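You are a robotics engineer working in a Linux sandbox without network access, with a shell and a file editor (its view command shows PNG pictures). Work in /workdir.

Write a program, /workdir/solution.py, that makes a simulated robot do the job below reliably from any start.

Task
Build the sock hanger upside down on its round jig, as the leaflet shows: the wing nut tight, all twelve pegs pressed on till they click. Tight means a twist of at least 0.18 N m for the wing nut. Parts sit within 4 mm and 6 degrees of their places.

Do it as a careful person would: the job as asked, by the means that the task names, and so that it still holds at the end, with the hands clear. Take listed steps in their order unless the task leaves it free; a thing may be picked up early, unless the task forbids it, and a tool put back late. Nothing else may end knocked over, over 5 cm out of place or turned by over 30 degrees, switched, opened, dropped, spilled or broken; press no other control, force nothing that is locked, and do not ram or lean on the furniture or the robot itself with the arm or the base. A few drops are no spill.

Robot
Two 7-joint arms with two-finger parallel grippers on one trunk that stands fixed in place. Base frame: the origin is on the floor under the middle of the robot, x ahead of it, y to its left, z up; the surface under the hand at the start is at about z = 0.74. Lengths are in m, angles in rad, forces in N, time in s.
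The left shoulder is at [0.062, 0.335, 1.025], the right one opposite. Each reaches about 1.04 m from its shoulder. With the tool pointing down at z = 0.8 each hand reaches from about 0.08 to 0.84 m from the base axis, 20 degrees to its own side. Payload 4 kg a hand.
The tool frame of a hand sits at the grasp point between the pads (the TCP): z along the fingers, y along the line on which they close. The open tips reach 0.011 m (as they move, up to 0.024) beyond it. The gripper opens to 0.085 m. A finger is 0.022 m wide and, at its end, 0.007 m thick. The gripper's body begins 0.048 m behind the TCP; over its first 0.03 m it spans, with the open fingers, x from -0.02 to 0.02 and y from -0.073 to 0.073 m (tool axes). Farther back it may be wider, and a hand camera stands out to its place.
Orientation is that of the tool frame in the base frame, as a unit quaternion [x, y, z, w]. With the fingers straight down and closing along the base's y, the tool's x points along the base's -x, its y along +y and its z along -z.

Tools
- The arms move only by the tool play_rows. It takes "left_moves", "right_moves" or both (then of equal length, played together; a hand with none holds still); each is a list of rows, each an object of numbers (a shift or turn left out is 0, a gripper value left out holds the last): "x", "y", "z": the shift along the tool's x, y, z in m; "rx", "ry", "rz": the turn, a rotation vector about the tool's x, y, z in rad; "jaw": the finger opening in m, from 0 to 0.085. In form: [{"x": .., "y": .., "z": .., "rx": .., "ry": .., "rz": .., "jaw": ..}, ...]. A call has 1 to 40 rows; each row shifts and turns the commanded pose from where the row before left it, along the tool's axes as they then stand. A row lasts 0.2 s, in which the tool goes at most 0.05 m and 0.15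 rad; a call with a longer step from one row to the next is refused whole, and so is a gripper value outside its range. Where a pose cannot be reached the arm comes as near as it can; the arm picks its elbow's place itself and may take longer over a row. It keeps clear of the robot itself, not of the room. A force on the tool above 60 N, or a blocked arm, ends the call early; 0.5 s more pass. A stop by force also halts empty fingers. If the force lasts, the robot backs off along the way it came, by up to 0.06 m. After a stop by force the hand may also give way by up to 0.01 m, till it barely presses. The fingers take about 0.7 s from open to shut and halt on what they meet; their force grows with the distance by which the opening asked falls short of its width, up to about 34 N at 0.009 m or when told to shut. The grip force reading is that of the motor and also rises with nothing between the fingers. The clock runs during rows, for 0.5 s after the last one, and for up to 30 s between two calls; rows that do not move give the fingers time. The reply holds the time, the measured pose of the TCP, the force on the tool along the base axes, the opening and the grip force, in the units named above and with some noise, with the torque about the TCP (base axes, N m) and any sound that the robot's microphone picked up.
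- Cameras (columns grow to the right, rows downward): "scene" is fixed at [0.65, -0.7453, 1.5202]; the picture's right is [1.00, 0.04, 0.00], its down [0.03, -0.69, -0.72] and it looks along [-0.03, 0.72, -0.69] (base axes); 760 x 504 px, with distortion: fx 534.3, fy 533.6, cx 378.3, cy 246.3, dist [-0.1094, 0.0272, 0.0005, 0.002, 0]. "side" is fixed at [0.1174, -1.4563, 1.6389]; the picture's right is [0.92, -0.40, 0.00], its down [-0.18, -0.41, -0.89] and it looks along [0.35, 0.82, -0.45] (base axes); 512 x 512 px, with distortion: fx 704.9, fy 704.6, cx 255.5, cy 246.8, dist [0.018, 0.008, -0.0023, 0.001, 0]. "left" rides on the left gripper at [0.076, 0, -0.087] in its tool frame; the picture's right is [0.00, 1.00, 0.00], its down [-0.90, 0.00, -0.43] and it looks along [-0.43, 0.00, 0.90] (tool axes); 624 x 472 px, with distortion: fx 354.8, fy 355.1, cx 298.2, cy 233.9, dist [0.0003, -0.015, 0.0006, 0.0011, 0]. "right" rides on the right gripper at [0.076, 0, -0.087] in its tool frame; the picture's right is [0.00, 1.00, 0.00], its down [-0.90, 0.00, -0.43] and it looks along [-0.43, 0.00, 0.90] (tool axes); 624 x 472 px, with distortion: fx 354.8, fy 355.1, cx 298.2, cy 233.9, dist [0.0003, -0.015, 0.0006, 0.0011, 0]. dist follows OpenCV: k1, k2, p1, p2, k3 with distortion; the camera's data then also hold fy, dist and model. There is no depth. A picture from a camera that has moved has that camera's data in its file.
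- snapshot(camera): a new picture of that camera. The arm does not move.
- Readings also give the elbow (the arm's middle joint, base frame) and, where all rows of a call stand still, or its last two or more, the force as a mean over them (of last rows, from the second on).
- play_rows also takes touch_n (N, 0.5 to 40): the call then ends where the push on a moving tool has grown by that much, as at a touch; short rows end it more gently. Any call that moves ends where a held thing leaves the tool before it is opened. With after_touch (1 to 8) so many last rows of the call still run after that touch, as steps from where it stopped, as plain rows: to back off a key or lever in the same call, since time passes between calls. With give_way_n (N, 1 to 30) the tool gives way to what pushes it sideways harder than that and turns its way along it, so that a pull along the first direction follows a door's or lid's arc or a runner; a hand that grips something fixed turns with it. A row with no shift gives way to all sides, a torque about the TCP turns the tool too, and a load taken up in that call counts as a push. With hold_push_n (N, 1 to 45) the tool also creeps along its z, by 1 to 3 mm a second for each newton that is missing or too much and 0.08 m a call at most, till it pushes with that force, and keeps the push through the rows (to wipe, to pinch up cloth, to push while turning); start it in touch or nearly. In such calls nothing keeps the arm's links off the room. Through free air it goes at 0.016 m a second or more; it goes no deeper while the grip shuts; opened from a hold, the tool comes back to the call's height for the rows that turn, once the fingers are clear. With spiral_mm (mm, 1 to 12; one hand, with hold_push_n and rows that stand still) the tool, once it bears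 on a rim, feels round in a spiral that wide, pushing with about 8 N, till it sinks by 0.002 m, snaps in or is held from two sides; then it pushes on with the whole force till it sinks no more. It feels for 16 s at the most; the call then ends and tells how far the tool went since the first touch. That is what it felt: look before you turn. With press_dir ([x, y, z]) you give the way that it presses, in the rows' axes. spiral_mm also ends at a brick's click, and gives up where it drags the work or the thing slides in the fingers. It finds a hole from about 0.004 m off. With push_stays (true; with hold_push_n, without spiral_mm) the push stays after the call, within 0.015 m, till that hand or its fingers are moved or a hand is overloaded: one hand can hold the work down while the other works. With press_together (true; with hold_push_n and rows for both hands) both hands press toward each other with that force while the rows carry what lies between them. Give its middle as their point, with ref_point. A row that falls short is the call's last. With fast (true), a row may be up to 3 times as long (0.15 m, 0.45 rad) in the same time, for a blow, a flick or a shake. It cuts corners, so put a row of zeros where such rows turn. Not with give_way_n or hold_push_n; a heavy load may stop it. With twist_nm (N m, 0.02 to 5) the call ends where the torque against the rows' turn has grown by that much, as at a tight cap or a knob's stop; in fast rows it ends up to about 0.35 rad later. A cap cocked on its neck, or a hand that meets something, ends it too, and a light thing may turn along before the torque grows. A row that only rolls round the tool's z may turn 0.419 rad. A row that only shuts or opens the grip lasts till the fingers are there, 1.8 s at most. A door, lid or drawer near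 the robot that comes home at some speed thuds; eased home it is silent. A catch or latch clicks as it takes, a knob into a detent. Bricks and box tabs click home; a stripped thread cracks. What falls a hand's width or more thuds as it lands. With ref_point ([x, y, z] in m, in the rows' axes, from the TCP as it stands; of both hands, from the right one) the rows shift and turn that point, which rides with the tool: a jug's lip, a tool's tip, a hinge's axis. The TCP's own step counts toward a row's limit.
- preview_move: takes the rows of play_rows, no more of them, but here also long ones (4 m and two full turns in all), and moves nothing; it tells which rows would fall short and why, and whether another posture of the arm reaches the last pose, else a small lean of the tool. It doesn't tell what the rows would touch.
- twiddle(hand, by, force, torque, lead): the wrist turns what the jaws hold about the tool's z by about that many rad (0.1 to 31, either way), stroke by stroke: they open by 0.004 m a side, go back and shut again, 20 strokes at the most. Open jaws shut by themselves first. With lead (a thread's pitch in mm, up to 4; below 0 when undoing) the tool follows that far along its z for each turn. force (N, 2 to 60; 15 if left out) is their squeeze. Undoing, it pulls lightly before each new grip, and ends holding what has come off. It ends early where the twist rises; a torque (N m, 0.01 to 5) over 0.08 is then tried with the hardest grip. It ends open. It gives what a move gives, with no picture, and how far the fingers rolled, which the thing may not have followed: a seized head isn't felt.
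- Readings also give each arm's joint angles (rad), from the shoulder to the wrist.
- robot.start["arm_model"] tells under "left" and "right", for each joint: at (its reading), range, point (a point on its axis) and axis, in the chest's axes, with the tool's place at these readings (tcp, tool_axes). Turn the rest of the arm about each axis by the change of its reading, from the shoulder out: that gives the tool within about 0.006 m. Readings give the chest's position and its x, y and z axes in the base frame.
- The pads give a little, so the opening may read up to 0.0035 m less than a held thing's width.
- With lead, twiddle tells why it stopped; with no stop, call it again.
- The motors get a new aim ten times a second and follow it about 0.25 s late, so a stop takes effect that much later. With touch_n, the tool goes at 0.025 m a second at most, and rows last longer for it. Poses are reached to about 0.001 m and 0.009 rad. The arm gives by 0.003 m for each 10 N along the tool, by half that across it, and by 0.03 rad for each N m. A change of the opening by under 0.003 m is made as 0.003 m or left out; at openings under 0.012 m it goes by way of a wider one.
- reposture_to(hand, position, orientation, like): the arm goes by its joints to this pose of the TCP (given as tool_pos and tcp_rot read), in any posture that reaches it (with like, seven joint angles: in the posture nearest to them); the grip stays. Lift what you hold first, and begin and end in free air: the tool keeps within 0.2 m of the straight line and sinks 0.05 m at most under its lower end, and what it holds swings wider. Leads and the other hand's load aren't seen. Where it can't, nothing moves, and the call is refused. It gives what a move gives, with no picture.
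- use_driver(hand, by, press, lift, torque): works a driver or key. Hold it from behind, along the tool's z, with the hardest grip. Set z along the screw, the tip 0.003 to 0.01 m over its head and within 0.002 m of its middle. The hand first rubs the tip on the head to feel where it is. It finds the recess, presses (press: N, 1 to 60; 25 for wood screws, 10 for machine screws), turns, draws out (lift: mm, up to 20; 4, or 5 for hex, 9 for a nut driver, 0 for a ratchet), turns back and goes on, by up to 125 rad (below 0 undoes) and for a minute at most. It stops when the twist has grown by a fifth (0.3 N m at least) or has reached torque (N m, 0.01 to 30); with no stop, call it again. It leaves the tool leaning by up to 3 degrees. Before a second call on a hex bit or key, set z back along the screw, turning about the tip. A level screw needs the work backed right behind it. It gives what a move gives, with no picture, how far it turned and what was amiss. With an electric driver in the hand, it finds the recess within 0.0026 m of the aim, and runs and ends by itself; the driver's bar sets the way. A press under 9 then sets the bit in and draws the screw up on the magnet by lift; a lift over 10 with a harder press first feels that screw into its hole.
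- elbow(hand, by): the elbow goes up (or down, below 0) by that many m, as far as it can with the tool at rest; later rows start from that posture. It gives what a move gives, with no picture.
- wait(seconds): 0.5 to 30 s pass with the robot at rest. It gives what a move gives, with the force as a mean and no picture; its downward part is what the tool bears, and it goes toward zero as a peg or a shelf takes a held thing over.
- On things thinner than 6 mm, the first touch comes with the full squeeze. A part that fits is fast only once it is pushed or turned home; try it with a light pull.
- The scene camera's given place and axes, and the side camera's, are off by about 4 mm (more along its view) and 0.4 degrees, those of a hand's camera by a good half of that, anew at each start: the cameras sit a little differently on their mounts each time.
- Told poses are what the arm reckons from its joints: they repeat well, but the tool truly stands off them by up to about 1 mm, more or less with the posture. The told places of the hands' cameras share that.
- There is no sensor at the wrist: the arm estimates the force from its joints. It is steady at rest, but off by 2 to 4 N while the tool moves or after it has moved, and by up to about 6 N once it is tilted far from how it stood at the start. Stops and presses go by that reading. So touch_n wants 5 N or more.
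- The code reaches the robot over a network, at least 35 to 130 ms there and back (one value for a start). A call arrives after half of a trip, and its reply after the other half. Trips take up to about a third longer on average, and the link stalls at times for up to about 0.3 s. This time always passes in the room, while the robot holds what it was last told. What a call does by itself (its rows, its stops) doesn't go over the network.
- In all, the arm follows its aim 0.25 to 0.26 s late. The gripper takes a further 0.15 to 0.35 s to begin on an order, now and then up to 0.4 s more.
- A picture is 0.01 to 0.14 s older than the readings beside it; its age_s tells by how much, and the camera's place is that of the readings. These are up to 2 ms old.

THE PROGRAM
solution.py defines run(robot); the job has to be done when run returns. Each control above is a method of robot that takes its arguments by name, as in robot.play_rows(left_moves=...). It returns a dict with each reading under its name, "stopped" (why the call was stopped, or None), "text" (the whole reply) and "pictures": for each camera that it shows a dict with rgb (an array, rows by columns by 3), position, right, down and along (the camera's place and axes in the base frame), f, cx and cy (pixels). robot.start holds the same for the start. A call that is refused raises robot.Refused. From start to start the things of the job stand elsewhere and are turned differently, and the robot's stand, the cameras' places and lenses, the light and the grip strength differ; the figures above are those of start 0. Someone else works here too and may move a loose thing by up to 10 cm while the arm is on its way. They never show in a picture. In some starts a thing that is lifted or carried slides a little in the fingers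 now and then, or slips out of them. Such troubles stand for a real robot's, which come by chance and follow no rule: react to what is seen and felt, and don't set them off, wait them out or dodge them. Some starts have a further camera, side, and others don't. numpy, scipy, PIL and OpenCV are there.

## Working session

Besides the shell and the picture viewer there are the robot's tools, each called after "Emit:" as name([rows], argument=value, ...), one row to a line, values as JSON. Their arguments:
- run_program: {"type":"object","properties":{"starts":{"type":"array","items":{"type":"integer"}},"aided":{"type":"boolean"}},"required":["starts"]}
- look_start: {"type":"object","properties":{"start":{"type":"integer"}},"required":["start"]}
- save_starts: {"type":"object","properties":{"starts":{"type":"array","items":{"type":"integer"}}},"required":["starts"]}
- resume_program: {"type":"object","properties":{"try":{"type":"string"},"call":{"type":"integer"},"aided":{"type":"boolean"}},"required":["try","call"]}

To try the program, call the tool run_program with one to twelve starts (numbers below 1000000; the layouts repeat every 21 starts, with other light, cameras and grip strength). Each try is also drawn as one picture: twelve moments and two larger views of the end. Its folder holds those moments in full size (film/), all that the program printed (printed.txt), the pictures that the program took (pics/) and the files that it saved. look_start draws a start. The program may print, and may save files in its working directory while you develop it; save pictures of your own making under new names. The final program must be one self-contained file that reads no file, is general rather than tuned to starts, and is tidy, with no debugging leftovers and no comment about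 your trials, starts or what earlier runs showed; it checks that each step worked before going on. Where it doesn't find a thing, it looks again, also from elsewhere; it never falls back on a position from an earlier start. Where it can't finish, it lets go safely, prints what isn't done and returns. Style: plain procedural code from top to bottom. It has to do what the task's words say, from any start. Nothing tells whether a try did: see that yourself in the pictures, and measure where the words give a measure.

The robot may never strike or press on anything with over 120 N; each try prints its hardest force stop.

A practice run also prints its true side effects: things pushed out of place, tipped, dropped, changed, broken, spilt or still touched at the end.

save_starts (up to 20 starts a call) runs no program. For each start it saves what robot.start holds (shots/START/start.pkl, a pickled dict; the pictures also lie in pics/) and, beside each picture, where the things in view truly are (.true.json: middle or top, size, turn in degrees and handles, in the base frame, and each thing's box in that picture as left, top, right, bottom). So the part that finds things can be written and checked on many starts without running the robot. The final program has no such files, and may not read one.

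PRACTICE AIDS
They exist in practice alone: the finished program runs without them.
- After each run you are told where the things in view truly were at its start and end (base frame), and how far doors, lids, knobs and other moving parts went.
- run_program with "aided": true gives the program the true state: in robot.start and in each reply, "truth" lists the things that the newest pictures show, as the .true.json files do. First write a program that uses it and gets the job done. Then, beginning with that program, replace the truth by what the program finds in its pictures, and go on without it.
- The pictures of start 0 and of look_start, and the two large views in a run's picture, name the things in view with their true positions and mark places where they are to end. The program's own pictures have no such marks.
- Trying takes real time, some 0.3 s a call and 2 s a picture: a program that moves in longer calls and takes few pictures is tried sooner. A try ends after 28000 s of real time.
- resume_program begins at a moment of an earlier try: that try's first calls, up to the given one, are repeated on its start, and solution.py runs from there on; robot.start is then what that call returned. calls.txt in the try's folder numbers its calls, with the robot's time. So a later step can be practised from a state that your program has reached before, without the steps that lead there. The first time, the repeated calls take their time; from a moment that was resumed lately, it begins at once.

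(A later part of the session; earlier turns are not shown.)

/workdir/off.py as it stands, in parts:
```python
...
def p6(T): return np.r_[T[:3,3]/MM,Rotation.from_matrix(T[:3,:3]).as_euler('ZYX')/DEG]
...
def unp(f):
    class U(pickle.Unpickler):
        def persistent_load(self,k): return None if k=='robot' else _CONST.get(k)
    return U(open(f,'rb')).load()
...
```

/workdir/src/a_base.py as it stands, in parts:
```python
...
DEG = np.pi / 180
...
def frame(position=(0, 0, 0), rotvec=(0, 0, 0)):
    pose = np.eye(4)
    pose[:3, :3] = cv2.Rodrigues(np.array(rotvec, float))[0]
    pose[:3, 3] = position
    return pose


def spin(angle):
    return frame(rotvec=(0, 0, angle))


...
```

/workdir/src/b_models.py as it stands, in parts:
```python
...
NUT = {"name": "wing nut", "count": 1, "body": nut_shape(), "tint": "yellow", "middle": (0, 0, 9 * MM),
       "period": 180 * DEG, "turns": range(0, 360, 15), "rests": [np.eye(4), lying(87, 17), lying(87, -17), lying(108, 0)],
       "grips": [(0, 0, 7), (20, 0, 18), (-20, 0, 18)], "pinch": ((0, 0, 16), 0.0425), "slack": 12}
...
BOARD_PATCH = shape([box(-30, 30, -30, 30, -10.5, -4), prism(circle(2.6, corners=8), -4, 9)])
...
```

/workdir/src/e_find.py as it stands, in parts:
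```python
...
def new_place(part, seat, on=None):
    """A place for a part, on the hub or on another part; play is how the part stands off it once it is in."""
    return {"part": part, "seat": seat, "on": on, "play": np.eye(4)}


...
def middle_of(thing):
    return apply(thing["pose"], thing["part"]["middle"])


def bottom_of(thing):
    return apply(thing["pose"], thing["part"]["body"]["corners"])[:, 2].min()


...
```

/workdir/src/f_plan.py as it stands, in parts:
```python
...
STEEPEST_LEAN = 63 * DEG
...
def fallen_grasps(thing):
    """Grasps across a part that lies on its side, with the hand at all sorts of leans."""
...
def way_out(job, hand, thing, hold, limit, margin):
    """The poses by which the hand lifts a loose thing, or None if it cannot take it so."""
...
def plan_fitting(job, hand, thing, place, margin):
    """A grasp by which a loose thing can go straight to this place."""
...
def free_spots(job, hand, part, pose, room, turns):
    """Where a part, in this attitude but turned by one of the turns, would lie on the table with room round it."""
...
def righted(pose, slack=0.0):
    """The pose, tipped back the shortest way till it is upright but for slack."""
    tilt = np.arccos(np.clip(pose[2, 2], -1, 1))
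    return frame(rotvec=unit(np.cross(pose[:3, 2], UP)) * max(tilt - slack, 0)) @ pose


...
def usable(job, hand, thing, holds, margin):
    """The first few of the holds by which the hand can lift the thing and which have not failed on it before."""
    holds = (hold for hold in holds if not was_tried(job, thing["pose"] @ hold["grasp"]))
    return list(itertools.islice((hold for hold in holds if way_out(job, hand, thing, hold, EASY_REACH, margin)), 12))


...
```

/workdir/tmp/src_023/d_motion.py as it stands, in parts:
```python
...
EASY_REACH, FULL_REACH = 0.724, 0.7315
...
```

```bash
cd /workdir && cat src/f_plan.py src/g_handle.py
```

```text
# ---------------------------------------------------------------- choosing grasps

STANDOFF = 0.05
STEEPEST_LEAN = 63 * DEG


def grasp_at(point, lowest, width, opening, yaw, pitch):
    """A way to hold a part: the pads meet it at this point and end at the height lowest (mm, in the part's frame)."""
    aside = 3.5 * np.clip(pitch / 15, -1, 1) * (point[2] - lowest < 8)
    depth = (point[2] - lowest - (8.5 - abs(aside)) * abs(np.sin(pitch * DEG))) / np.cos(pitch * DEG)
    contact = np.array([aside * MM, 0, tip_length(width) - depth * MM])
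    return {"grasp": hand_pose(np.array(point) * MM, yaw * DEG, pitch * DEG) @ frame(-contact),
            "contact": contact, "width": width, "opening": opening, "give": 3.5 * MM}


def fitting_grasps(part):
    """The grasps by which a part can be put in its place, the best first."""
    if part is ARM:
        return [grasp_at((48, 0, 6), 2, 0.0128, opening, 0, pitch) for opening in (0.032, 0.022) for pitch in (-5, 5, 15, 20)]
    if part is COVER:
        return [grasp_at((0, 0, 5), 1.5, 0.053, 0.072, yaw, pitch) for pitch in (-10, -20, -28) for yaw in range(0, 360, 15)]
    if part is NUT:
        return [grasp_at((0, 0, 10), 1.5, 0.0175, 0.036, yaw, 0) for yaw in (0, 180)]
    return [grasp_at((0, 0, 56), 43, 0.0114, 0.028, yaw, pitch) for pitch in (-15, -25, -32, -38) for yaw in (0, 180)]


def rough_grasps(thing):
    """Grasps from all sides on a thing as it lies, roomy and deep ones first. They only serve to move it."""
    pose, dots = thing["pose"], apply(thing["pose"], thing["part"]["body"]["dots"]) / MM
    yaws = yaw_of(pose) + np.arange(0, 360, 15) * DEG
    for (depth, room), grip in itertools.product(((6.3, 13), (6.3, 7), (1, 9)), thing["part"]["grips"]):
        point = apply(pose, np.array(grip) * MM) / MM
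        lowest = max(bottom_of(thing) / MM + 1.5, point[2] - depth)
        seen = [turned((dots - point)[dots[:, 2] > lowest, :2], -yaw) for yaw in yaws]
        spans = [np.r_[0, flat[np.abs(flat[:, 0]) < 11, 1]] for flat in seen]
        widths = np.array([np.ptp(span) for span in spans])
        squeezed = minimum_filter1d(widths, 5, mode="wrap")
        for k, pitch in itertools.product(np.argsort(widths), (-15, -30, 0, -45, 15)):
            if 3 < widths[k] < min(squeezed[k] + 5, 72):
                centre = point + level_way(yaws[k] + 90 * DEG) * (spans[k].min() + widths[k] / 2)
                hold = grasp_at(centre, lowest, round(squeezed[k]) * MM, round(widths[k] + room) * MM, yaws[k] / DEG, pitch)
                yield dict(hold, grasp=inv(pose) @ hold["grasp"], give=6 * MM)


def fallen_grasps(thing):
    """Grasps across a part that lies on its side, with the hand at all sorts of leans."""
    (point, width), pose = thing["part"]["pinch"], thing["pose"]
    point = apply(pose, np.array(point) * MM) / MM
    lowest = max(bottom_of(thing) / MM + 1.5, point[2] - 7)
    for pitch, yaw in itertools.product((0,) if thing["part"] is ARM else (-45, -55, -35, -25, -10, 0, 15), (0, 180)):
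        hold = grasp_at(point, lowest, width, width + 0.016, azimuth(pose[:3, 2]) / DEG + yaw, pitch)
        yield dict(hold, grasp=inv(pose) @ hold["grasp"], give=6 * MM)


def obstacles(job, thing):
    """All that is known to stand about, except this loose thing; what it lies on is set a little lower."""
    jig = raised(job["hub"], -4 * MM * on_jig(job, thing))
    return [(JIG, jig), (HUB["body"], job["hub"])] + built_bodies(job) + job["board"] + loose_bodies(job, thing)


def is_clear(job, body, poses, thing, margin):
    others = obstacles(job, thing)
    return all(gap_between(body, pose, other, place, max(margin, MM)) >= margin for pose in poses for other, place in others)


def reaches(job, hand, tool, load, limit):
    """Whether the arm is long enough for this pose and the way up from it, and the wrist need not bend too far."""
    outward_lean = -tool[:3, 2] @ level_way(bearing(hand, tool))
    return (max(stretch(hand, tool), stretch(hand, raised(tool, carry_lift(job, tool, load)))) < limit
            and outward_lean < np.sin(27 * DEG) and -tool[2, 2] > np.cos(STEEPEST_LEAN))


def way_in_is_clear(job, thing, tool, opening, margin):
    body, ready = hand_shape(opening), tool @ frame((0, 0, -STANDOFF))
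    above = raised(ready, carry_lift(job, ready, None))
    room = np.where(body["corners"][:, 2] < -0.04, 0.01, -MM)
    return ((apply(tool, body["corners"])[:, 2] > job["table"] + room).all() and is_clear(job, body, [tool], thing, margin)
            and is_clear(job, body, blend(tool, ready, step=0.015) + blend(ready, above, step=0.02), thing, margin))


def way_out(job, hand, thing, hold, limit, margin):
    """The poses by which the hand lifts a loose thing, or None if it cannot take it so."""
    body, tool, load = thing["part"]["body"], thing["pose"] @ hold["grasp"], dict(hold, part=thing["part"])
    if not (reaches(job, hand, tool, load, limit) and way_in_is_clear(job, thing, tool, hold["opening"], margin)):
        return None
    room = min(gap_between(body, thing["pose"], other, place, 4 * MM) for other, place in obstacles(job, thing)) - MM
    outward = unit((tool[:3, 3] - job["hub"][:3, 3]) * (1, 1, 0))
    for slide in (0, 0.02, 0.04, 0.07):
        low = [raised(tool, 3 * MM), frame(slide * outward) @ raised(tool, 3 * MM)]
        high = raised(low[1], carry_lift(job, low[1], load))
        path = blend(*low, step=0.01) + blend(low[1], high, step=0.01)
        if (is_clear(job, body, [step @ inv(hold["grasp"]) for step in path[2:]], thing, min(room, 2 * MM) if slide else room)
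                and is_clear(job, hand_shape(hold["width"]), path[::2], thing, min(margin, 2 * MM))):
            return low + [within_reach(hand, high)]
    return None


def like_poses(job, place):
    return [where(job, place) @ spin(turn * DEG) for turn in place["part"]["turns"]]


def plan_fitting(job, hand, thing, place, margin):
    """A grasp by which a loose thing can go straight to this place."""
    part, goals = thing["part"], like_poses(job, place)
    limit = FULL_REACH if part is NUT else EASY_REACH
    for hold in fitting_grasps(part) if is_upright(thing["pose"]) else ():
        if (any(reaches(job, hand, goal @ hold["grasp"], dict(hold, part=part), limit) for goal in goals)
                and way_out(job, hand, thing, hold, EASY_REACH, margin)):
            return hold
    return None


def handy_place(job, hand):
    return beside_jig(job, hand, 0.04, abs(hand["shoulder"][1]))


def free_spots(job, hand, part, pose, room, turns):
    """Where a part, in this attitude but turned by one of the turns, would lie on the table with room round it."""
    points = [beside_jig(job, hand, x, y)
              for x in np.arange(-0.1, 0.15, 0.02) for y in np.arange(0.17, 0.53, 0.025) if np.hypot(x, y) > 0.21]
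    thing = {"part": part, "pose": pose}
    centred = frame(-np.r_[middle_of(thing)[:2], bottom_of(thing)]) @ pose
    for point in sorted(points, key=lambda point: length(point - handy_place(job, hand))):
        for turn in turns:
            spot = {"part": part, "pose": frame(point) @ spin(turn * DEG) @ centred, "share": 1.0}
            if is_clear(job, part["body"], [spot["pose"]], spot, room):
                yield spot


def righted(pose, slack=0.0):
    """The pose, tipped back the shortest way till it is upright but for slack."""
    tilt = np.arccos(np.clip(pose[2, 2], -1, 1))
    return frame(rotvec=unit(np.cross(pose[:3, 2], UP)) * max(tilt - slack, 0)) @ pose


def was_tried(job, tool):
    return any(length(tool[:3, 3] - other[:3, 3]) < 6 * MM and length(rotvec_of(inv(tool) @ other)) < 20 * DEG for other in job["tried"])


def usable(job, hand, thing, holds, margin):
    """The first few of the holds by which the hand can lift the thing and which have not failed on it before."""
    holds = (hold for hold in holds if not was_tried(job, thing["pose"] @ hold["grasp"]))
    return list(itertools.islice((hold for hold in holds if way_out(job, hand, thing, hold, EASY_REACH, margin)), 12))


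def spot_for(job, hand, thing, holds, pose, suits):
    """One of the holds, and a spot that suits, on which the hand can set the thing down in the attitude of this pose."""
    job = dict(job, loose=without(job["loose"], thing))
    upward = [hold for hold in holds if -(pose @ hold["grasp"])[2, 2] > np.cos(STEEPEST_LEAN)]
    for spot in free_spots(job, hand, thing["part"], pose, 0.015, (0, 30, -30, 60, -60, 90, -90, 135, -135, 180)) if upward else ():
        fitting = [hold for hold in upward if reaches(job, hand, spot["pose"] @ hold["grasp"], None, EASY_REACH)]
        for hold in fitting if fitting and suits(job, spot) else ():
            if way_out(job, hand, spot, hold, EASY_REACH, 0.01):
                return hold, spot
    return None


def plan_shift(job, hand, thing, place, margin):
    """A grasp and a spot by which an awkward thing can be set upright where it is easy to take.

    A fallen one that cannot be stood up from where it lies is first laid down where it can.
    """
    def easy_to_take(job, spot):
        return not is_upright(spot["pose"]) or plan_fitting(job, hand, spot, place, 0.01)

    def stand_up(job, thing, margin=0.01):
        upright = righted(thing["pose"], thing["part"]["slack"] * DEG)
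        holds = [hold for hold in fallen_grasps(thing) if -(upright @ hold["grasp"])[2, 2] > np.cos(STEEPEST_LEAN)]
        return spot_for(job, hand, thing, usable(job, hand, thing, holds, margin), upright, easy_to_take)

    if is_upright(thing["pose"]):
        holds = usable(job, hand, thing, itertools.chain(fitting_grasps(thing["part"]), rough_grasps(thing)), margin)
        return spot_for(job, hand, thing, holds, righted(thing["pose"]), easy_to_take)
    return stand_up(job, thing, margin) or spot_for(
        job, hand, thing, usable(job, hand, thing, itertools.chain(fallen_grasps(thing), rough_grasps(thing)), margin),
        thing["pose"], stand_up)


def plan_drag(job, hand, thing):
    """A pose in which the shut fingertips press on a low thing, and the shift that draws it into the open."""
    def room_after(pull, heights):
        return min(gap_between(body, raised(frame(pull) @ pose, height), other, place, 0.06)
                   for height in heights for other, place in obstacles(job, thing)[int(on_jig(job, thing)):])

    body, pose, middle = thing["part"]["body"], thing["pose"], middle_of(thing)
    if middle[2] > bottom_of(thing) + 0.02:
        return None
    above = middle + 0.014 * level_way(azimuth(middle - job["hub"][:3, 3])) * (thing["part"] is COVER) + 0.1 * UP
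    point = above - UP * min(first_hit(body, apply(inv(pose), above), apply(inv(pose), [above - UP]))[0], 0.1)
    least = min(room_after(0 * UP, [0]) - MM, 2 * MM)
    pulls = [reach * level_way(way * DEG) for reach in (0.06, 0.03) for way in range(0, 360, 20)]
    pulls = [pull for pull in pulls if all(room_after(pull * k, [0]) > least for k in (0.25, 0.5, 0.75, 1)) and (
        off_centre(job, middle + pull) < JIG_RADIUS - 0.03 if on_jig(job, thing)
        else off_centre(job, middle + pull) > min(off_centre(job, middle) + 0.015, 0.25) and (middle + pull)[0] > 0.53)]
    pulls.sort(key=lambda pull: 0.5 * length(middle + pull - handy_place(job, hand)) * (not on_jig(job, thing)) - room_after(pull, [0, 0.075]))
    for lean, way, yaw in itertools.product((10, 20, 28, 36, 45, 53, 60), range(0, 360, 20), range(0, 360, 30)) if pulls else ():
        tool = join(np.r_[0, 0, 0, lean * DEG * level_way(way * DEG)[:2], yaw * DEG])
        tips = apply(tool, [(x, y, tip_length(0)) for x in (-0.011, 0.011) for y in (-0.007, 0.007)])
        tool[:3, 3] = point - tips[tips[:, 2] < tips[:, 2].min() + MM].mean(0)
        if (reaches(job, hand, tool, None, EASY_REACH) and not was_tried(job, tool)
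                and way_in_is_clear(job, thing, raised(tool, 3 * MM), 0.0, 3 * MM)):
            for pull in pulls[:8]:
                path = [frame(pull * k) @ raised(tool, 3 * MM) for k in (1, 0.7, 0.35)]
                if (reaches(job, hand, path[0], None, EASY_REACH) and is_clear(job, hand_shape(0.0), path, thing, 3 * MM)
                        and way_in_is_clear(job, thing, path[0], 0.0, 3 * MM)):
                    return tool, pull
    return None


# ---------------------------------------------------------------- taking and carrying parts

FIRMLY_HELD = (0.8, 0.4, 0.4, 0.5, 0.4, 0.5)
SLID = (4, 0.3, 4, 0.4, 8, 0.6)
SLIDING_WAY = np.array([(0.0, 1.0)])  # a part that slides between the pads moves up or down in the picture
TOUCH = 14


def let_go(job, hand):
    set_jaw(job, hand, hand["load"]["opening"])
    hand["load"] = None
    move(job, hand, within_reach(hand, hand["pose"] @ frame((0, 0, -0.03))))


def still_holds(job, hand):
    """Whether the load is still between the fingers; if not, the hand opens and counts as empty."""
    load = hand["load"]
    if load and (abs(hand["opening"] - load["width"]) > load["give"] or hand["opening"] < 1.5 * MM):
        note_loss(job, hand["pose"][:3, 3])
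        let_go(job, hand)
    return bool(hand["load"])


def pick_up(job, hand, thing, hold, margin):
    """Looks at the thing from close by, goes down round it, grips and lifts it. False if the hand ends empty."""
    travel(job, hand, thing["pose"] @ hold["grasp"] @ frame((0, 0, -STANDOFF)), jaw=hold["opening"])
    path = look_again(job, hand, thing) and way_out(job, hand, thing, hold, FULL_REACH, margin - MM)
    tool = thing["pose"] @ hold["grasp"]
    if path:
        job["loose"] = without(job["loose"], thing)
        hand["load"] = dict(hold, part=thing["part"])
        move(job, hand, tool @ frame((0, 0, -0.035)))
        move(job, hand, tool @ frame((0, 0, -0.004)), touch_n=TOUCH)
        if length(hand["pose"][:3, 3] - tool[:3, 3]) > 7 * MM:
            note_loss(job, middle_of(thing))
            let_go(job, hand)
    if hand["load"]:
        move(job, hand, tool)
        hand["load"]["grasp"] = hold["grasp"] @ frame((inv(tool) @ hand["pose"])[:3, 3] * (1, 0, 1))
        set_jaw(job, hand, 0.0)
    if still_holds(job, hand):
        move(job, hand, *path, step=0.025)
    if not still_holds(job, hand):
        job["tried"].append(tool)
    return bool(hand["load"])


def put_down(job, hand, spot):
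    """Lowers the load onto a spot till it touches the table, and lets go. Unless it is upright, it is looked for afresh."""
    tool = spot["pose"] @ hand["load"]["grasp"]
    travel(job, hand, raised(tool, 0.015))
    if still_holds(job, hand):
        move(job, hand, raised(tool, -1.5 * MM), touch_n=TOUCH)
    if still_holds(job, hand):
        let_go(job, hand)
        job["loose"].append(spot)
        if spot["pose"][2, 2] < 0.999:
            note_loss(job, middle_of(spot), spot)


def give_back(job, hand):
    """Puts a load that cannot be fitted as it is held back on the table, so that it can be taken afresh."""
    load = hand["load"]
    spots = list(free_spots(job, hand, load["part"], righted(hand["pose"] @ inv(load["grasp"])), 0.02, range(0, 360, 45)))
    put_down(job, hand, next((spot for spot in spots if way_out(job, hand, spot, load, EASY_REACH, 0.01)), spots[0]))


def drag(job, hand, thing, tool, pull):
    """Presses the shut fingertips on a thing and draws it along."""
    expected = middle_of(thing)
    travel(job, hand, tool @ frame((0, 0, -STANDOFF)), jaw=0.0)
    if look_again(job, hand, thing) and length(middle_of(thing) - expected) < 5 * MM:
        move(job, hand, raised(tool, 6 * MM), touch_n=TOUCH)
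        move(job, hand, raised(tool, -5 * MM), step=0.002, touch_n=6)
        pressing = raised(hand["pose"], -1.5 * MM)
        move(job, hand, pressing, frame(pull) @ pressing, step=0.008)
        move(job, hand, hand["pose"] @ frame((0, 0, -STANDOFF)))
        note_loss(job, expected + pull, thing)
    job["tried"].append(tool)


def work_on(job, hand, things, places):
    """Picks one of the things up for one of the places, which it gives; failing that, makes one easier to take.

    Gives None if the hand ends empty, and False if there is nothing that it can do.
    """
    for margin in (3 * MM, MM):
        for thing, place in itertools.product(things, places):
            if hold := plan_fitting(job, hand, thing, place, margin):
                return place if pick_up(job, hand, thing, hold, margin) else None
        for thing in things:
            if plan := plan_shift(job, hand, thing, places[0], margin):
                return put_down(job, hand, plan[1]) if pick_up(job, hand, thing, plan[0], margin) else None
    for thing in things:
        if plan := plan_drag(job, hand, thing):
            return drag(job, hand, thing, *plan)
    return False


def fetch(job, hand, places):
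    """Picks up a part for one of the places and gives that place; None if this hand cannot get one."""
    part, dead_ends = places[0]["part"], 0
    for _ in range(12):
        if job["lost at"] is not None:
            hunt(job, hand, part)
        things = sorted(loose(job, part), key=lambda thing: off_centre(job, middle_of(thing)))
        outcome = work_on(job, hand, [thing for thing in things if on_jig(job, thing)], places)
        if outcome is False:
            outcome = work_on(job, hand, [thing for thing in things if not on_jig(job, thing)], places)
        if outcome:
            return outcome
        if outcome is False and dead_ends:
            break
        if outcome is False:
            dead_ends += 1
            note_loss(job, middle_of(things[0]) if things else job["hub"][:3, 3], things[0] if things else None)
    return None


def sight(job, hand):
    """Measures, in one picture, how the load lies in the fingers and where the hanger stands."""
    view, load = look(job, hand), hand["load"]
    expected, pivot = view["tool"] @ inv(load["grasp"]), view["tool"] @ frame(load["contact"])
    held, share = locate([view], load["part"], expected, FIRMLY_HELD, pivot=pivot, widths=(6, 3, 2, 2), ways=SLIDING_WAY)
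    if share < 0.7:
        seeds = [pivot @ frame(rotvec=(0, turn * DEG, 0)) @ inv(pivot) @ expected for turn in (0, -12, 12)]
        slid, slid_share = max((locate([view], load["part"], seed, SLID, pivot=pivot, widths=widths, ways=SLIDING_WAY)
                                for seed in seeds for widths in ((10, 6, 3, 2, 2), (30, 16, 8, 4, 2, 2))), key=best_fit)
        if slid_share > max(0.7, share + 0.2):
            held, share = slid, slid_share
    if share > 0.25:
        load["grasp"] = inv(held) @ view["tool"]
    follow_hub(job, view, [(load["part"]["body"], held)])
    return share > 0.25


def off_place(job, hand, place):
    """How the load stands off its place: sideways, in height and in angle."""
    relative = inv(where(job, place)) @ hand["pose"] @ inv(hand["load"]["grasp"])
    return length(relative[:2, 3]), relative[2, 3], length(rotvec_of(relative))


def line_up(job, hand, place, height):
    """Brings the load to this height straight over its place. False if that fails; the load may then be lost."""
    def goal():
        return raised(where(job, place), height) @ hand["load"]["grasp"]

    travel(job, hand, raised(goal(), max(0.01, carry_lift(job, goal(), hand["load"]))))
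    for attempt in range(7):
        if not (still_holds(job, hand) and sight(job, hand) and reaches(job, hand, goal(), None, FULL_REACH + 2 * MM)):
            return False
        aside, above, angle = off_place(job, hand, place)
        if aside < (0.3 + 0.2 * attempt) * MM and abs(above - height) < 2 * MM and angle < 1.5 * DEG:
            return True
        move(job, hand, raised(goal(), hand["pose"][2, 3] - goal()[2, 3]), goal(), step=0.015)
    return False
```

```bash
cd /workdir && cat src/h_job.py src/z_debug.py; cat tmp/drop.py; cat tmp/t27.py
```

```text
# ---------------------------------------------------------------- the steps of the leaflet

NUT_SEAT = ARM_HEIGHT + COVER_HEIGHT
THREAD = 7.5 * MM
WING_CLEARANCE = 0.056
TWIST = 0.35
ON_BOLT = (1.5, 1.5, 1.5, 0.3, 0.3, 10)
ON_RIM = 8 * MM


def is_in_place(job, hand, place):
    """Whether the part that the hand has just let go is seen in its place; in doubt, it looks from elsewhere too."""
    part = place["part"]
    for swing in (None, -60, 60):
        view = look(job, hand) if swing is None else look_from(job, hand, where(job, place)[:3, 3], 0.2, swing * DEG)
        follow_hub(job, view, [(part["body"], where(job, place))])
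        pose, share = locate([view], part, where(job, place), (1, 1, 1, 1, 1, 3), screening(built_bodies(job)))
        off = inv(where(job, place)) @ pose
        if share > 0.35 and length(off[:3, 3]) < 3.5 * MM and length(rotvec_of(off)[:2]) < 4 * DEG:
            return True
    note_loss(job, where(job, place)[:3, 3])
    return False


def lower_into(job, hand, place):
    """Lowers the load over a pin or the bolt till it rests in its place, and lets go there."""
    top = ARM_HEIGHT if place["part"] is ARM else BOLT_TOP
    for _ in range(3):
        if not line_up(job, hand, place, top - place["seat"][2, 3] + 4 * MM):
            return False
        move(job, hand, raised(where(job, place), -MM) @ hand["load"]["grasp"], touch_n=TOUCH)
        if not still_holds(job, hand):
            return False
        sight(job, hand)
        aside, above, angle = off_place(job, hand, place)
        if aside < 2.5 * MM and above < 4 * MM and angle < 6 * DEG:
            let_go(job, hand)
            return True
    return False


def lay_in(job, hand, place):
    return lower_into(job, hand, place) and is_in_place(job, hand, place)


def tighten(job, hand, idle):
    """Turns on in small steps till the twist, read at rest, stays well above the one asked for."""
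    twists = [idle]
    while min(twists[-2:]) < idle + TWIST and len(twists) < 12:
        twists.append(play(job, hand, [{"rz": 0.1}] + [{"x": 0.0}] * 4)[hand["name"] + "_moment"][2])
    return min(twists[-2:]) >= idle + TWIST


def screw_on(job, hand, place):
    """Sets the nut on the bolt and turns it, half a turn at a time, till it is tight.

    Each stroke turns about a point halfway back to where the hub stood, so that the hub does not wander in the jig.
    """
    home, grip_height = job["hub"][:3, 3], hand["load"]["grasp"][2, 3]
    start_yaw = bearing(hand, hand_pose(home, 0)) + 1.5 * np.pi
    place["seat"] = frame((NUT_SEAT + THREAD) * UP)
    place["seat"] = place["seat"] @ spin(start_yaw - split(where(job, place) @ hand["load"]["grasp"])[5])
    if not lower_into(job, hand, place):
        return False
    nut, idle_twists, tight = where(job, place), [], False
    for _ in range(30):
        set_jaw(job, hand, WING_CLEARANCE)
        view = look(job, hand)
        nut, share = max((locate([view], NUT, nut @ spin(turn * DEG), ON_BOLT) for turn in (0, -25, 25)), key=best_fit)
        height = nut[2, 3] - home[2] - NUT_SEAT
        if not tight and (share < 0.3 or length(nut[:2, 3] - home[:2]) > 7 * MM):
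            note_loss(job, home)
            return False
        follow_hub(job, view, [(NUT["body"], nut)])
        if tight and height > 3 * MM:
            raise Stuck("the wing nut jams above the cover")
        if tight:
            place["seat"] = frame(NUT_SEAT * UP) @ spin(yaw_of(nut) - yaw_of(job["hub"]))
            return True
        yaw = nearest_turn(yaw_of(nut), start_yaw, np.pi)
        roll(job, hand, wound_yaw(hand) - yaw)
        move(job, hand, hand_pose(np.r_[(nut[:2, 3] + home[:2]) / 2, nut[2, 3] + grip_height], yaw))
        set_jaw(job, hand, 0.0)
        push = {"hold_push_n": 5} if height > THREAD - 1.5 * MM else {}
        reply = roll(job, hand, yaw - start_yaw + np.pi, twist_nm=0.35, **push)
        if reply["stopped"]:
            tight = tighten(job, hand, np.median(idle_twists or [0.1]))
        else:
            idle_twists.append(reply[hand["name"] + "_moment"][2])
        nut = frame(nut[:3, 3], (0, 0, wound_yaw(hand)))
    raise Stuck("the wing nut does not run down its thread")


def nudge(job, hand, pose):
    """Closes the fingers on the end of an arm so as to bring it to this pose, and opens them again."""
    holds = [grasp_at((98, 0, 6), 3, 0.0128, 0.05, yaw, pitch) for pitch in (-5, -15, -25, -35) for yaw in (0, 180)]
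    for tool in [pose @ hold["grasp"] for hold in holds if reaches(job, hand, pose @ hold["grasp"], None, EASY_REACH)][:1]:
        travel(job, hand, raised(tool, 0.025), jaw=0.05)
        if not move(job, hand, tool, touch_n=TOUCH)["stopped"]:
            set_jaw(job, hand, 0.011)
            set_jaw(job, hand, 0.05)


def straighten_arms(job, hand):
    """Tightening turns the hub a little under the arms; nudges them back in line, first one way and then the other.

    The whole hanger gives way within its play in the jig, so each nudge goes as much further as the last fell short.
    """
    def look_round():
        for swing in (-60, 60):
            follow_hub(job, look_from(job, hand, job["hub"][:3, 3], 0.24, swing * DEG))

    look_round()
    for sense in (1, -1):
        aims = {}
        for _ in range(6):
            askew = [(k, arm) for k, arm in enumerate(built(job, ARM)) if sense * yaw_of(arm["play"]) > 1.5 * DEG]
            if not askew:
                break
            for k, arm in askew:
                aims[k] = aims.get(k, where(job, arm)) @ spin(-yaw_of(arm["play"]))
                nudge(job, hand, aims[k])
            look_round()


def clicked(job):
    return "snap" in job["heard"] or "click" in job["heard"]


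def press(job, hand, place, firmly):
    """Presses the held peg down in steps till it clicks, then eases off. Unless firmly, it is gentle on the peg's rim."""
    aim, idle = hand["pose"], hand["force"][2]
    for depth in [off_place(job, hand, place)[1]] + [0.005] * 14:
        goal = raised(aim, -depth)
        stopped = play(job, hand, rows_through(aim, [goal], 0.004) + [{"x": 0.0}] * 2)["stopped"]
        aim = hand["pose"] if stopped else goal
        aside, above, _ = off_place(job, hand, place)
        limit = 14 if above > ON_RIM and not firmly else 52
        if stopped or clicked(job) or hand["force"][2] - idle > limit or (aside > 4.5 * MM and above > 6 * MM) or above < -4 * MM:
            break
    play(job, hand, rows_through(aim, [hand["pose"]], 0.01) + [{"x": 0.0}] * 2)
    return above


def press_on(job, hand, place):
    """Presses the held peg on its stud till it clicks, and lets go. Where it bears on its rim, it feels round for the stud."""
    stud = STUD_TOP - ARM_HEIGHT
    job["heard"] = ""
    for _ in range(2):
        if not line_up(job, hand, place, stud + 4 * MM):
            return False
        for count, (x, y) in enumerate([(0, 0), (1.2, 0), (-1.2, 0), (0, 1.2), (0, -1.2), (2.4, 0), (-2.4, 0), (0, 0)]):
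            if count:
                goal = where(job, place) @ frame((x * MM, y * MM, stud + 2 * MM)) @ hand["load"]["grasp"]
                move(job, hand, raised(hand["pose"], goal[2, 3] - hand["pose"][2, 3]), goal)
            above = press(job, hand, place, count == 7)
            if clicked(job):
                let_go(job, hand)
                return is_in_place(job, hand, place)
            if not still_holds(job, hand):
                return False
            if above < ON_RIM:
                break
    return False


def fill(job, places, put_in):
    """Fetches a part for each of the places, the farthest first, and puts it in."""
    part, changes = places[0]["part"], 0
    for _ in range(len(places) + 8):
        hand = job["hand"]
        places.sort(key=lambda place: -length(apply(where(job, place), part["middle"]) - hand["shoulder"]))
        place = fetch(job, hand, places)
        if not place:
            if changes == 2:
                raise Stuck(f"no further {part['name']} was found where it can be picked up")
            change_hands(job)
            changes += 1
            continue
        easiest = min(like_poses(job, place), key=lambda pose: stretch(hand, pose @ hand["load"]["grasp"]))
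        place["seat"] = inv(where(job, place["on"])) @ easiest
        if put_in(job, hand, place):
            job["built"].append(place)
            places = without(places, place)
        elif hand["load"]:
            give_back(job, hand)
        if not places:
            return
    raise Stuck(f"a {part['name']} does not go into its place")


def work_with(job, name):
    if job["hand"] is not job[name]:
        change_hands(job)
    return job["hand"]


def build(job):
    for name in ("right", "left"):
        find_hub(job, work_with(job, name))
    survey(job, job["hand"], [ARM])
    fill(job, [new_place(ARM, spin(k * 60 * DEG) @ frame((PIN_RADIUS, 0, 0))) for k in range(6)], lay_in)
    survey(job, work_with(job, "right"), [PEG, COVER, NUT])
    fill(job, [new_place(COVER, frame(ARM_HEIGHT * UP))], lay_in)
    work_with(job, "right")
    fill(job, [new_place(NUT, frame((NUT_SEAT + THREAD) * UP))], screw_on)
    straighten_arms(job, work_with(job, "right"))
    job["ceiling"] = job["hub"][2, 3] + ARM_HEIGHT + PEG_HEIGHT + 0.008
    for stud in STUDS:
        work_with(job, "right")
        fill(job, [new_place(PEG, frame((stud, 0, ARM_HEIGHT)), arm) for arm in built(job, ARM)], press_on)


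def new_job(robot):
    job = {"robot": robot, "table": 0.74, "ceiling": 0.9, "loose": [], "built": [], "board": [], "heard": "",
           "lost at": None, "tried": []}
    for name in ("left", "right"):
        model = robot.start["arm_model"][name]
        job[name] = {"name": name, "load": None, "mount error": np.eye(4),
                     "shoulder": np.array(robot.start["chest position"]) + np.array(model["point"][0]) * (1, 1, 0),
                     "roll sense": -np.sign(np.dot(model["axis"][6], model["tool_axes"][2]))}
    job["hand"] = job["left"]
    take_readings(job, robot.start)
    return job


def run(robot):
    job = new_job(robot)
    try:
        build(job)
    except (Stuck, robot.Refused) as trouble:
        undone = [f"{part['count'] - len(built(job, part))} x {part['name']}"
                  for part in (ARM, COVER, NUT, PEG) if len(built(job, part)) < part["count"]]
        print(f"Stopped, because {trouble}. Not fitted: {', '.join(undone)}.")
        if still_holds(job, job["hand"]):
            give_back(job, job["hand"])
    park(job, job["hand"])


# ================================================================ debug only
import pickle, sys, io, time as _time, traceback, base64
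np.set_printoptions(precision=1, suppress=True, linewidth=200)
_LIMIT = 2700; _T0 = _time.time(); _LOG = open('log.txt', 'w'); _T = {'views': [], 'fits': [], 'calls': 0, 'depth': 0}
def log(*a): print('%4d' % _T['calls'], *a, file=_LOG, flush=True)
def p6(T): return np.r_[T[:3, 3] / MM, Rotation.from_matrix(T[:3, :3]).as_euler('ZYX') / DEG]
def t6(T): return p6(T @ DOWNWARD) * [1, 1, 1, 1, -1, 1]
_CONST = {k: v for k, v in list(globals().items()) if isinstance(v, dict) and k.isupper() and not k.startswith('_')}
_CONST.update({k + '.body': v['body'] for k, v in list(_CONST.items()) if 'body' in v})
class _P(pickle.Pickler):
    def persistent_id(self, o):
        if isinstance(o, _Proxy): return 'robot'
        if isinstance(o, dict):
            for k, v in _CONST.items():
                if v is o: return k
def _load(f, robot=None):
    class U(pickle.Unpickler):
        def persistent_load(self, k): return robot if k == 'robot' else _CONST[k]
    return U(f).load()
class _Proxy:
    def __init__(s, r): s._r = r; s.start = r.start; s.Refused = r.Refused
    def __getattr__(s, n):
        f = getattr(s._r, n)
        def g(**k):
            assert _time.time() - _T0 < _LIMIT, 'dev limit'
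            _T['calls'] += 1; r = f(**k); _T['last'] = r
            if n not in ('snapshot', 'preview_move'):
                hs = [h for h in ('left', 'right') if h + '_moves' in k or k.get('hand') == h] or ['right']; h = hs[0]
                known = ('time', 'chest', 'left_', 'right_', 'stopped')
                extra = [l for l in r['text'].split('\n') if not l.startswith(known) and 'joints allow' not in l]
                T = frame(r[h + '_tool_pos'], Rotation.from_quat(r[h + '_tcp_rot']).as_rotvec())
                log('   ', n[:4], h[0], len(k.get(h + '_moves', [])), t6(T), 'F', r[h + '_force'], 'Mz', r[h + '_moment'][2], 'w %.1f' % (r[h + '_opening'] / MM), 'j7', r[h + '_joint angles'][6],
                    't', r['time'], 'W%d' % (_time.time() - _T0), {a: b for a, b in k.items() if 'moves' not in a} or '', r['stopped'] or '', extra or '')
            return r
        return g
_make_view = make_view
def make_view(picture, hand):
    v = _make_view(picture, hand); v['id'] = len(_T['views'])
    _T['views'].append((dict(picture), hand['mount error'], hand['opening'], _T['calls'])); return v
_locate = locate
def locate(views, part, pose, spread, others=(), pivot=None, **k):
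    out, share = _locate(views, part, pose, spread, others, pivot, **k)
    if not _T['depth']:
        _T['fits'].append(dict(views=[v['id'] for v in views], part=part, pose=pose, spread=spread, others=others, pivot=pivot, k=k, out=out, share=share))
        ref = pivot if pivot is not None else frame(pose[:3, 3])
        log('  fit#%d v%d' % (len(_T['fits']) - 1, views[0]['id']), part['name'], 'held' if pivot is not None else '', p6(out), 'd', p6(inv(ref) @ out @ inv(pose) @ ref), 'share %.2f' % share)
    return out, share
def _wrap(name, quiet=False, after=None):
    if name not in globals(): return
    f = globals()[name]
    def g(*a, **k):
        if not quiet: log('>', name, *[x.get('name') or x.get('part', {}).get('name', '') for x in a if isinstance(x, dict) and 'robot' not in x])
        _T['depth'] += quiet
        try: r = f(*a, **k)
        finally: _T['depth'] -= quiet
        if after: after(r, *a)
        return r
    globals()[name] = g
def _save(job, tag):
    _P(open('job_%04d_%s.pkl' % (_T['calls'], tag), 'wb')).dump(job)
def _loose(job): return [(t['part']['name'][0] + ('' if is_upright(t['pose']) else '/%d' % (np.arccos(t['pose'][2, 2]) / DEG)), *np.round(np.r_[middle_of(t)[:2] / MM, bottom_of(t) / MM, p6(t['pose'])[3]]).astype(int).tolist(), round(float(t['share']), 2)) for t in job['loose']]
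_wrap('search', True); _wrap('scan', True, lambda r, job, views, part, th: log('  scan v%d' % views[0]['id'], part['name'], th, 'missing', missing(job, part), 'W%d' % (_time.time() - _T0)))
_wrap('find_hub', True, lambda r, job, hand: (log('hub', p6(job['hub']), 'mount', p6(hand['mount error'])), _save(job, 'hub')))
_wrap('hunt', False, lambda r, job, hand, part: (log('loose', [t for t in _loose(job) if t[0][0] == part['name'][0]]), _save(job, 'hunt')))
_wrap('survey', False, lambda r, job, *a: (log('loose', [t for t in _loose(job) if t[0][0] in [p['name'][0] for p in a[1]]]), _save(job, 'survey')))
_wrap('fetch', False, lambda r, job, *a: _save(job, 'fetch'))
_wrap('note_loss', False, lambda r, job, *a: print('loss', _T['calls'], end='; '))
_wrap('follow_hub', True, lambda r, job, view, *a: log('  hub v%d' % view['id'], p6(job['hub'])[[0, 1, 3]], np.array([yaw_of(t['play']) / DEG for t in built(job, ARM)]), 's', ''.join('%d' % min(9, s * 10) for s in r)))
_wrap('press', True, lambda r, job, hand, place, f: log('  pressed', np.array(off_place(job, hand, place)) / (MM, MM, DEG), '%.1f' % (r / MM), job['heard']))
_wrap('line_up', False, lambda r, job, hand, place, h: log('  lined', r, np.array(off_place(job, hand, place)) / (MM, MM, DEG) if hand['load'] else ''))
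_wrap('is_in_place', False, lambda r, *a: log('  in place', r))
for _n in ('pick_up', 'put_down', 'give_back', 'let_go', 'drag', 'press_on', 'change_hands'): _wrap(_n)
for _n in ('fill', 'straighten_arms'): _wrap(_n, False, lambda r, job, *a, n=_n: _save(job, n))
_run = run
def _finish():
    _P(open('trace.pkl', 'wb')).dump({'views': _T['views'], 'fits': _T['fits']})
def _resume(robot, blob, calls):
    job = _load(io.BytesIO(base64.b64decode(blob)), robot); _T['calls'] = calls
    if 'left_tool_pos' in robot.start: take_readings(job, robot.start)
    return job
def run(robot):
    try: (_body if '_body' in globals() else _run)(_Proxy(robot))
    except Exception: log(traceback.format_exc()); print(traceback.format_exc().splitlines()[-1][:100])
    finally: _finish()

_RATES = {'arm': 0.15, 'cover': 0.3, 'wing nut': 0.5, 'peg': 0.25}; _MOST = {'arm': 1, 'cover': 1, 'wing nut': 1, 'peg': 3}
_travel = travel; _D = {}
def travel(job, hand, goal, jaw=None):
    global move
    load = hand['load']
    if 'rng' not in _D: _D['rng'] = np.random.default_rng(int(job['robot'].start['pictures']['scene']['rgb'].sum()))
    if load and not load.get('seen'):
        load['seen'] = True; key = load['part']['name']
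        far = length(goal[:2, 3] - job['hub'][:2, 3]) < 0.16
        if far and _D['rng'].random() < _RATES[key] and _D.get(key, 0) < _MOST[key]:
            _D[key] = _D.get(key, 0) + 1; keep = move
            def move(job, hand, *poses, **k):
                rows = rows_through(hand['pose'], poses); n = int(_D['rng'].uniform(0, 1) * max(len(rows) - 4, 1))
                rows[n]['jaw'] = load['opening']; play(job, hand, rows[:n + 4]); log('DROP', key, t6(hand['pose'])); print('DROP', key, _T['calls'], end='; ')
                return set_jaw(job, hand, 0.0)
            try: return _travel(job, hand, goal, jaw)
            finally: move = keep
    return _travel(job, hand, goal, jaw)
# planning Monte Carlo with perfect execution
exec(open('/workdir/off.py').read())
part={'p':PEG,'n':NUT,'a':ARM,'c':COVER}[sys.argv[1]]; N=int(sys.argv[2]); rng=np.random.default_rng(int(sys.argv[3]))
f={'p':'024_start8/job_0433','n':'023_start10/job_0193_fill','c':'023_start10/job_0175','a':'023_start10/job_0061'}[sys.argv[1]]
f=sorted(glob.glob(f'/workdir/runs/{f}*') or glob.glob('/workdir/runs/024_start8/job_04[23]*fetch*'))[-1]
base=unp(f); base['tried']=[]; hand=base['left' if part is ARM else 'right']; side=np.sign(hand['shoulder'][1])
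base['board']=[(BOARD_PATCH,frame(p[:3,3])) for _,p in base['board']]
if part is not PEG or len(sys.argv)>4: base['loose']=[t for t in base['loose'] if t['part'] is not part or part is ARM]
place={'p':lambda:new_place(PEG,frame((STUDS[1],0,ARM_HEIGHT)),built(base,ARM)[0]),'n':lambda:new_place(NUT,frame((0,0,.0277))),'c':lambda:new_place(COVER,frame((0,0,.011))),'a':lambda:new_place(ARM,spin(240*DEG)@frame((PIN_RADIUS,0,0)))}[sys.argv[1]]()
res=[]
for k in range(N):
    while 1:
        job=dict(base,tried=[]); jig=rng.random()<0.35
        xy=np.array([rng.uniform(.53,.88),side*rng.uniform(-.05 if jig else .1,.15 if jig else .4)])
        rest=part['rests'][rng.integers(part is PEG,len(part['rests']))]
        t={'part':part,'pose':spin(rng.uniform(0,6.3))@rest,'share':1}
        floor=job['table']+JIG_HEIGHT*jig
        if not jig and any(abs(xy-p[:2,3]).max()<.03 for _,p in job['board']): floor+=BOARD_HEIGHT
        t['pose']=frame(np.r_[xy-middle_of(t)[:2],floor-bottom_of(t)])@t['pose']; r=off_centre(job,middle_of(t))
        if (r<.14 if jig else .125<r<(.25 if k%2 else .4)) and is_clear(job,part['body'],[t['pose']],t,0): break
    job['loose']=job['loose']+[t]; first='%s r%.0f %s'%(p6(t['pose'])[[0,1,2,3,5]].round(),r*1e3,'jig' if jig else ''); steps=[]; t0=time.time()
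    for _ in range(6):
        done=None
        for m in (3*MM,MM):
            if plan_fitting(job,hand,t,place,m): done='fit'; break
            if p:=plan_shift(job,hand,t,place,m):
                done='S' if is_upright(t['pose']) else 'U' if p[1]['pose'][2,2]>.7 else 'L'; done+='!'*(m<2*MM)
                t['pose']=p[1]['pose']
                if done[0]=='U': t['pose']=frame(t['pose'][:3,3]*(1,1,0)+job['table']*UP)@righted(frame(-t['pose'][:3,3])@t['pose'])
                break
        if not done and (p:=plan_drag(job,hand,t)): done='D'; t['pose']=frame(p[1])@t['pose']
        steps.append(done or 'NONE')
        if done in ('fit',None): break
    res.append(' '.join(steps))
    if steps[-1]!='fit' or time.time()-t0>40: print(first,res[-1],'%.0fs'%(time.time()-t0),flush=True)
print(sorted({(res.count(a),a) for a in res},reverse=True))
```

```bash
cd /workdir && cat off.py; ls runs | tail -30; ls runs/023_start10 | head -50; cat sm.py; cat tmp/ed.py
```

```text
import sys,glob,pickle,time,json
import numpy as np
np.set_printoptions(precision=2,suppress=True,linewidth=170)
for f in sorted(glob.glob('/workdir/src/[a-y]_*.py')): exec(compile(open(f).read(),f,'exec'))
from tools_view import shots,sheet,load
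def overlay(view,items,s=2,pad=20,size=None,whole=False):
    L=[visible_edges(view,p,pose,[(view['fingers'],view['tool'],False)]*(p is not PADS)+list(o))['where'] for p,pose,o in items]
    raw=view['raw']; P=np.concatenate(L+[np.zeros((0,2))])
    if whole or not len(P): x0,y0,x1,y1=0,0,raw.shape[1],raw.shape[0]
    else: x0,y0=np.maximum(P.min(0)-pad,0).astype(int); x1,y1=np.minimum(P.max(0)+pad,raw.shape[1::-1]).astype(int)
    if size: s=size/max(x1-x0,y1-y0)
    im=cv2.resize(raw[y0:y1,x0:x1],None,fx=s,fy=s,interpolation=cv2.INTER_CUBIC)
    for pts,col in zip(L,[(0,255,0),(255,0,255),(0,255,255),(255,255,0)]*20):
        for p in pts: cv2.circle(im,tuple(np.round(((p-[x0,y0]+0.5)*s-0.5)*16).astype(int)),13,col,-1,cv2.LINE_AA,4)
    return im
def mkv(c,err=np.eye(4)):
    v=make_view(c,{'mount error':err,'opening':c['w']}); v['raw']=c['rgb']; return v
def p6(T): return np.r_[T[:3,3]/MM,Rotation.from_matrix(T[:3,:3]).as_euler('ZYX')/DEG]
_CONST={k:v for k,v in list(globals().items()) if isinstance(v,dict) and k.isupper()}
_CONST.update({k+'.body':v['body'] for k,v in list(_CONST.items()) if 'body' in v})
def unp(f):
    class U(pickle.Unpickler):
        def persistent_load(self,k): return None if k=='robot' else _CONST.get(k)
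    return U(open(f,'rb')).load()
def trace(run): return unp(glob.glob(f'/workdir/runs/{run}*/trace.pkl')[0])
def tview(T,i):
    c,err,w,_=T['views'][i]; v=make_view(c,{'mount error':err,'opening':w}); v['raw']=c['rgb']; return v
016_start0
017_start0
018_start0
019_start0
019_start1
020_start10
020_start19
020_start2
020_start3
020_start4
020_start5
020_start6
020_start7
021_start19
021_start4
022_start19
023_start10
023_start2
023_start3
023_start4
023_start5
023_start6
024_start0
024_start1
024_start10
024_start11
024_start12
024_start7
024_start8
024_start9
calls.txt
film
film.png
job_0007_hub.pkl
job_0012_hub.pkl
job_0020_survey.pkl
job_0027_fetch.pkl
job_0043_fetch.pkl
job_0061_fetch.pkl
job_0077_fetch.pkl
job_0095_fetch.pkl
job_0123_survey.pkl
job_0141_fetch.pkl
job_0152_fill.pkl
job_0161_survey.pkl
job_0175_survey.pkl
job_0184_fetch.pkl
job_0193_fill.pkl
job_0211_survey.pkl
job_0229_survey.pkl
job_0247_survey.pkl
job_0261_survey.pkl
job_0275_survey.pkl
job_0289_survey.pkl
job_0303_survey.pkl
job_0317_survey.pkl
job_0331_survey.pkl
job_0345_survey.pkl
job_0363_survey.pkl
job_0377_survey.pkl
job_0391_survey.pkl
job_0393_fetch.pkl
job_0406_survey.pkl
job_0418_fetch.pkl
job_0418_survey.pkl
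job_0431_survey.pkl
job_0445_survey.pkl
job_0459_survey.pkl
job_0473_survey.pkl
job_0487_survey.pkl
job_0505_survey.pkl
job_0519_survey.pkl
job_0533_survey.pkl
job_0547_survey.pkl
job_0561_survey.pkl
job_0575_survey.pkl
job_0589_survey.pkl
job_0603_survey.pkl
job_0617_survey.pkl
job_0619_fetch.pkl
# sm.py RUN: one-paragraph summary per start
import sys,glob,re,numpy as np
for f in sorted(sum((glob.glob(f'/workdir/runs/{a}*/log.txt') for a in sys.argv[1:]),[])):
    L=open(f).read().split('\n'); ev=[]; npress=0; snaps=0; ok=0; skew=''; last=''; W=''; pre=''
    for i,l in enumerate(L):
        c=l[:4].strip()
        if re.search(r'> (pick_up|put_down|line_up|press_on|drag|let_go)',l): last=l.split('> ')[1].replace(' right','').replace(' left','')
        if '> note_loss' in l: ev.append(f'LOSS@{c}({last})')
        if ' DROP ' in l: ev.append(f'DROP@{c}:'+l.split()[2])
        if '> give_back' in l: ev.append(f'back@{c}')
        if '> put_down' in l: ev.append(f'put@{c}:{l.split()[-1]}')
        if '> drag' in l: ev.append(f'drag@{c}')
        if 'lined False' in l: ev.append(f'unlined@{c}')
        if 'in place False' in l: ev.append(f'NOTIN@{c}')
        if 'in place True' in l: ok+=1
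        if ' scan ' in l and 'True' in l and not (ev and ev[-1].startswith('hunt')): ev.append(f'hunt@{c}')
        if 'pressed' in l:
            npress+=1; snaps+='snap' in l
            if 'snap' not in l: ev.append(f'nosnap@{c}:'+l.split(']')[1].strip())
        if 'heard' in l and 'snap' not in l and 'play' in l: ev.append(f'heard@{c}:'+l.split('heard')[1][:16].strip(":' ]"))
        if 'above 60' in l or 'blocked' in l: ev.append(f'STOP@{c}')
        if 'Traceback' in l: ev.append('CRASH '+L[-3][:100]+L[-2][:100])
        if ' hub v' in l: skew=l.split('] [')[1].split(']')[0]
        if '> straighten' in l: pre=skew
        if '> fill' in l and pre and '>' not in pre: pre+=' > '+skew
        m=re.search(r' W(\d+)',l); W=m.group(1) if m else W
    print(f.split('/')[-2],f'W{W} ok{ok} snaps{snaps}/{npress} skew',re.sub(' +',' ',pre),'|',' '.join(ev[:40]))
def sub(f,a,b,n=1):
    f='/workdir/src/'+f; s=open(f).read(); assert s.count(a)==n,(f,a,s.count(a))
    open(f,'w').write(s.replace(a,b))
def repl(f,start,end,new):
    f='/workdir/src/'+f; s=open(f).read(); i=s.index(start); j=s.index(end,i+1) if end else len(s)
    open(f,'w').write(s[:i]+new+s[j:])
```

```bash
cd /workdir && sed -e 's/^    res.append(.*/    res.append(" ".join(steps)); print(k,first,res[-1],"%.0fs"%(time.time()-t0),flush=True)/' tmp/t27.py > tmp/t28.py && (timeout 120 python -X faulthandler -c "
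import faulthandler,sys; faulthandler.dump_traceback_later(100)
sys.argv=['x','n','6','1']; exec(open('tmp/t28.py').read())" 2>&1 | tail -30)
```

```text
0 [ 855. -147.  753.  113.  108.] r226  L U fit 4s
1 [ 622. -100.  823.  175.    0.] r120 jig fit 0s
Timeout (0:01:40)!
Thread 0x00007fbcfbf31780 (most recent call first):
  File "/workdir/src/a_base.py", line 158 in gap_between
  File "/workdir/src/f_plan.py", line 65 in <genexpr>
  File "/workdir/src/f_plan.py", line 65 in is_clear
  File "/workdir/src/f_plan.py", line 128 in free_spots
  File "/workdir/src/f_plan.py", line 152 in spot_for
  File "/workdir/src/f_plan.py", line 171 in stand_up
  File "/workdir/src/f_plan.py", line 154 in spot_for
  File "/workdir/src/f_plan.py", line 176 in plan_shift
  File "<string>", line 26 in <module>
  File "<string>", line 3 in <module>
```

```bash
cd /workdir && cat > tmp/t29.py <<'EOF'
exec(open('/workdir/off.py').read())
base=unp(glob.glob('/workdir/runs/023_start10/job_0193_fill*')[0]); base['tried']=[]; hand=base['right']
base['board']=[(BOARD_PATCH,frame(p[:3,3])) for _,p in base['board']]
base['loose']=[t for t in base['loose'] if t['part'] is not NUT]
place=new_place(NUT,frame((0,0,.0277)))
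for rest in NUT['rests'][1:]:
  for yaw in range(0,360,45):
    t={'part':NUT,'pose':spin(yaw*DEG)@rest,'share':1}
    t['pose']=frame(np.r_[np.array([.76,-.33])-middle_of(t)[:2],base['table']-bottom_of(t)])@t['pose']
    up=righted(t['pose'],12*DEG)
    H=list(fallen_grasps(t)); H2=[h for h in H if -(up@h['grasp'])[2,2]>np.cos(STEEPEST_LEAN)]
    U=usable(base,hand,t,H2,0.01)
    t0=time.time()
    S=list(itertools.islice(free_spots(base,hand,NUT,up,0.015,(0,30,-30,60,-60,90,-90,135,-135,180)),30))
    print(p6(rest)[3:],yaw,len(H),len(H2),len(U),'easy',sum(bool(plan_fitting(base,hand,s,place,0.01)) for s in S),'out',sum(any(way_out(base,hand,s,h,EASY_REACH,0.01) for h in U) for s in S),'%.1f'%(time.time()-t0))
EOF
python tmp/t29.py
```

```text
[  0.92 -16.98  86.86] 0 14 5 0 easy 0 out 0 0.1
[  0.92 -16.98  86.86] 45 14 5 0 easy 0 out 0 0.1
[  0.92 -16.98  86.86] 90 14 5 0 easy 0 out 0 0.1
[  0.92 -16.98  86.86] 135 14 5 0 easy 0 out 0 0.1
[  0.92 -16.98  86.86] 180 14 5 0 easy 0 out 0 0.1
[  0.92 -16.98  86.86] 225 14 5 0 easy 0 out 0 0.1
[  0.92 -16.98  86.86] 270 14 5 1 easy 0 out 0 0.1
[  0.92 -16.98  86.86] 315 14 5 0 easy 0 out 0 0.1
[-0.92 16.98 86.86] 0 14 5 0 easy 0 out 0 0.1
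[-0.92 16.98 86.86] 45 14 5 0 easy 0 out 0 0.1
[-0.92 16.98 86.86] 90 14 5 0 easy 0 out 0 0.1
[-0.92 16.98 86.86] 135 14 5 0 easy 0 out 0 0.1
[-0.92 16.98 86.86] 180 14 5 0 easy 0 out 0 0.1
[-0.92 16.98 86.86] 225 14 5 0 easy 0 out 0 0.1
[-0.92 16.98 86.86] 270 14 5 1 easy 0 out 0 0.1
[-0.92 16.98 86.86] 315 14 5 0 easy 0 out 0 0.1
[  0.   0. 108.] 0 14 3 0 easy 7 out 0 0.7
[  0.   0. 108.] 45 14 3 0 easy 5 out 0 0.5
[  0.   0. 108.] 90 14 3 0 easy 5 out 0 0.5
[  0.   0. 108.] 135 14 3 0 easy 5 out 0 0.5
[  0.   0. 108.] 180 14 3 0 easy 7 out 0 0.6
[  0.   0. 108.] 225 14 3 0 easy 5 out 0 0.5
[  0.   0. 108.] 270 14 3 0 easy 8 out 0 0.7
[  0.   0. 108.] 315 14 3 0 easy 5 out 0 0.5
```

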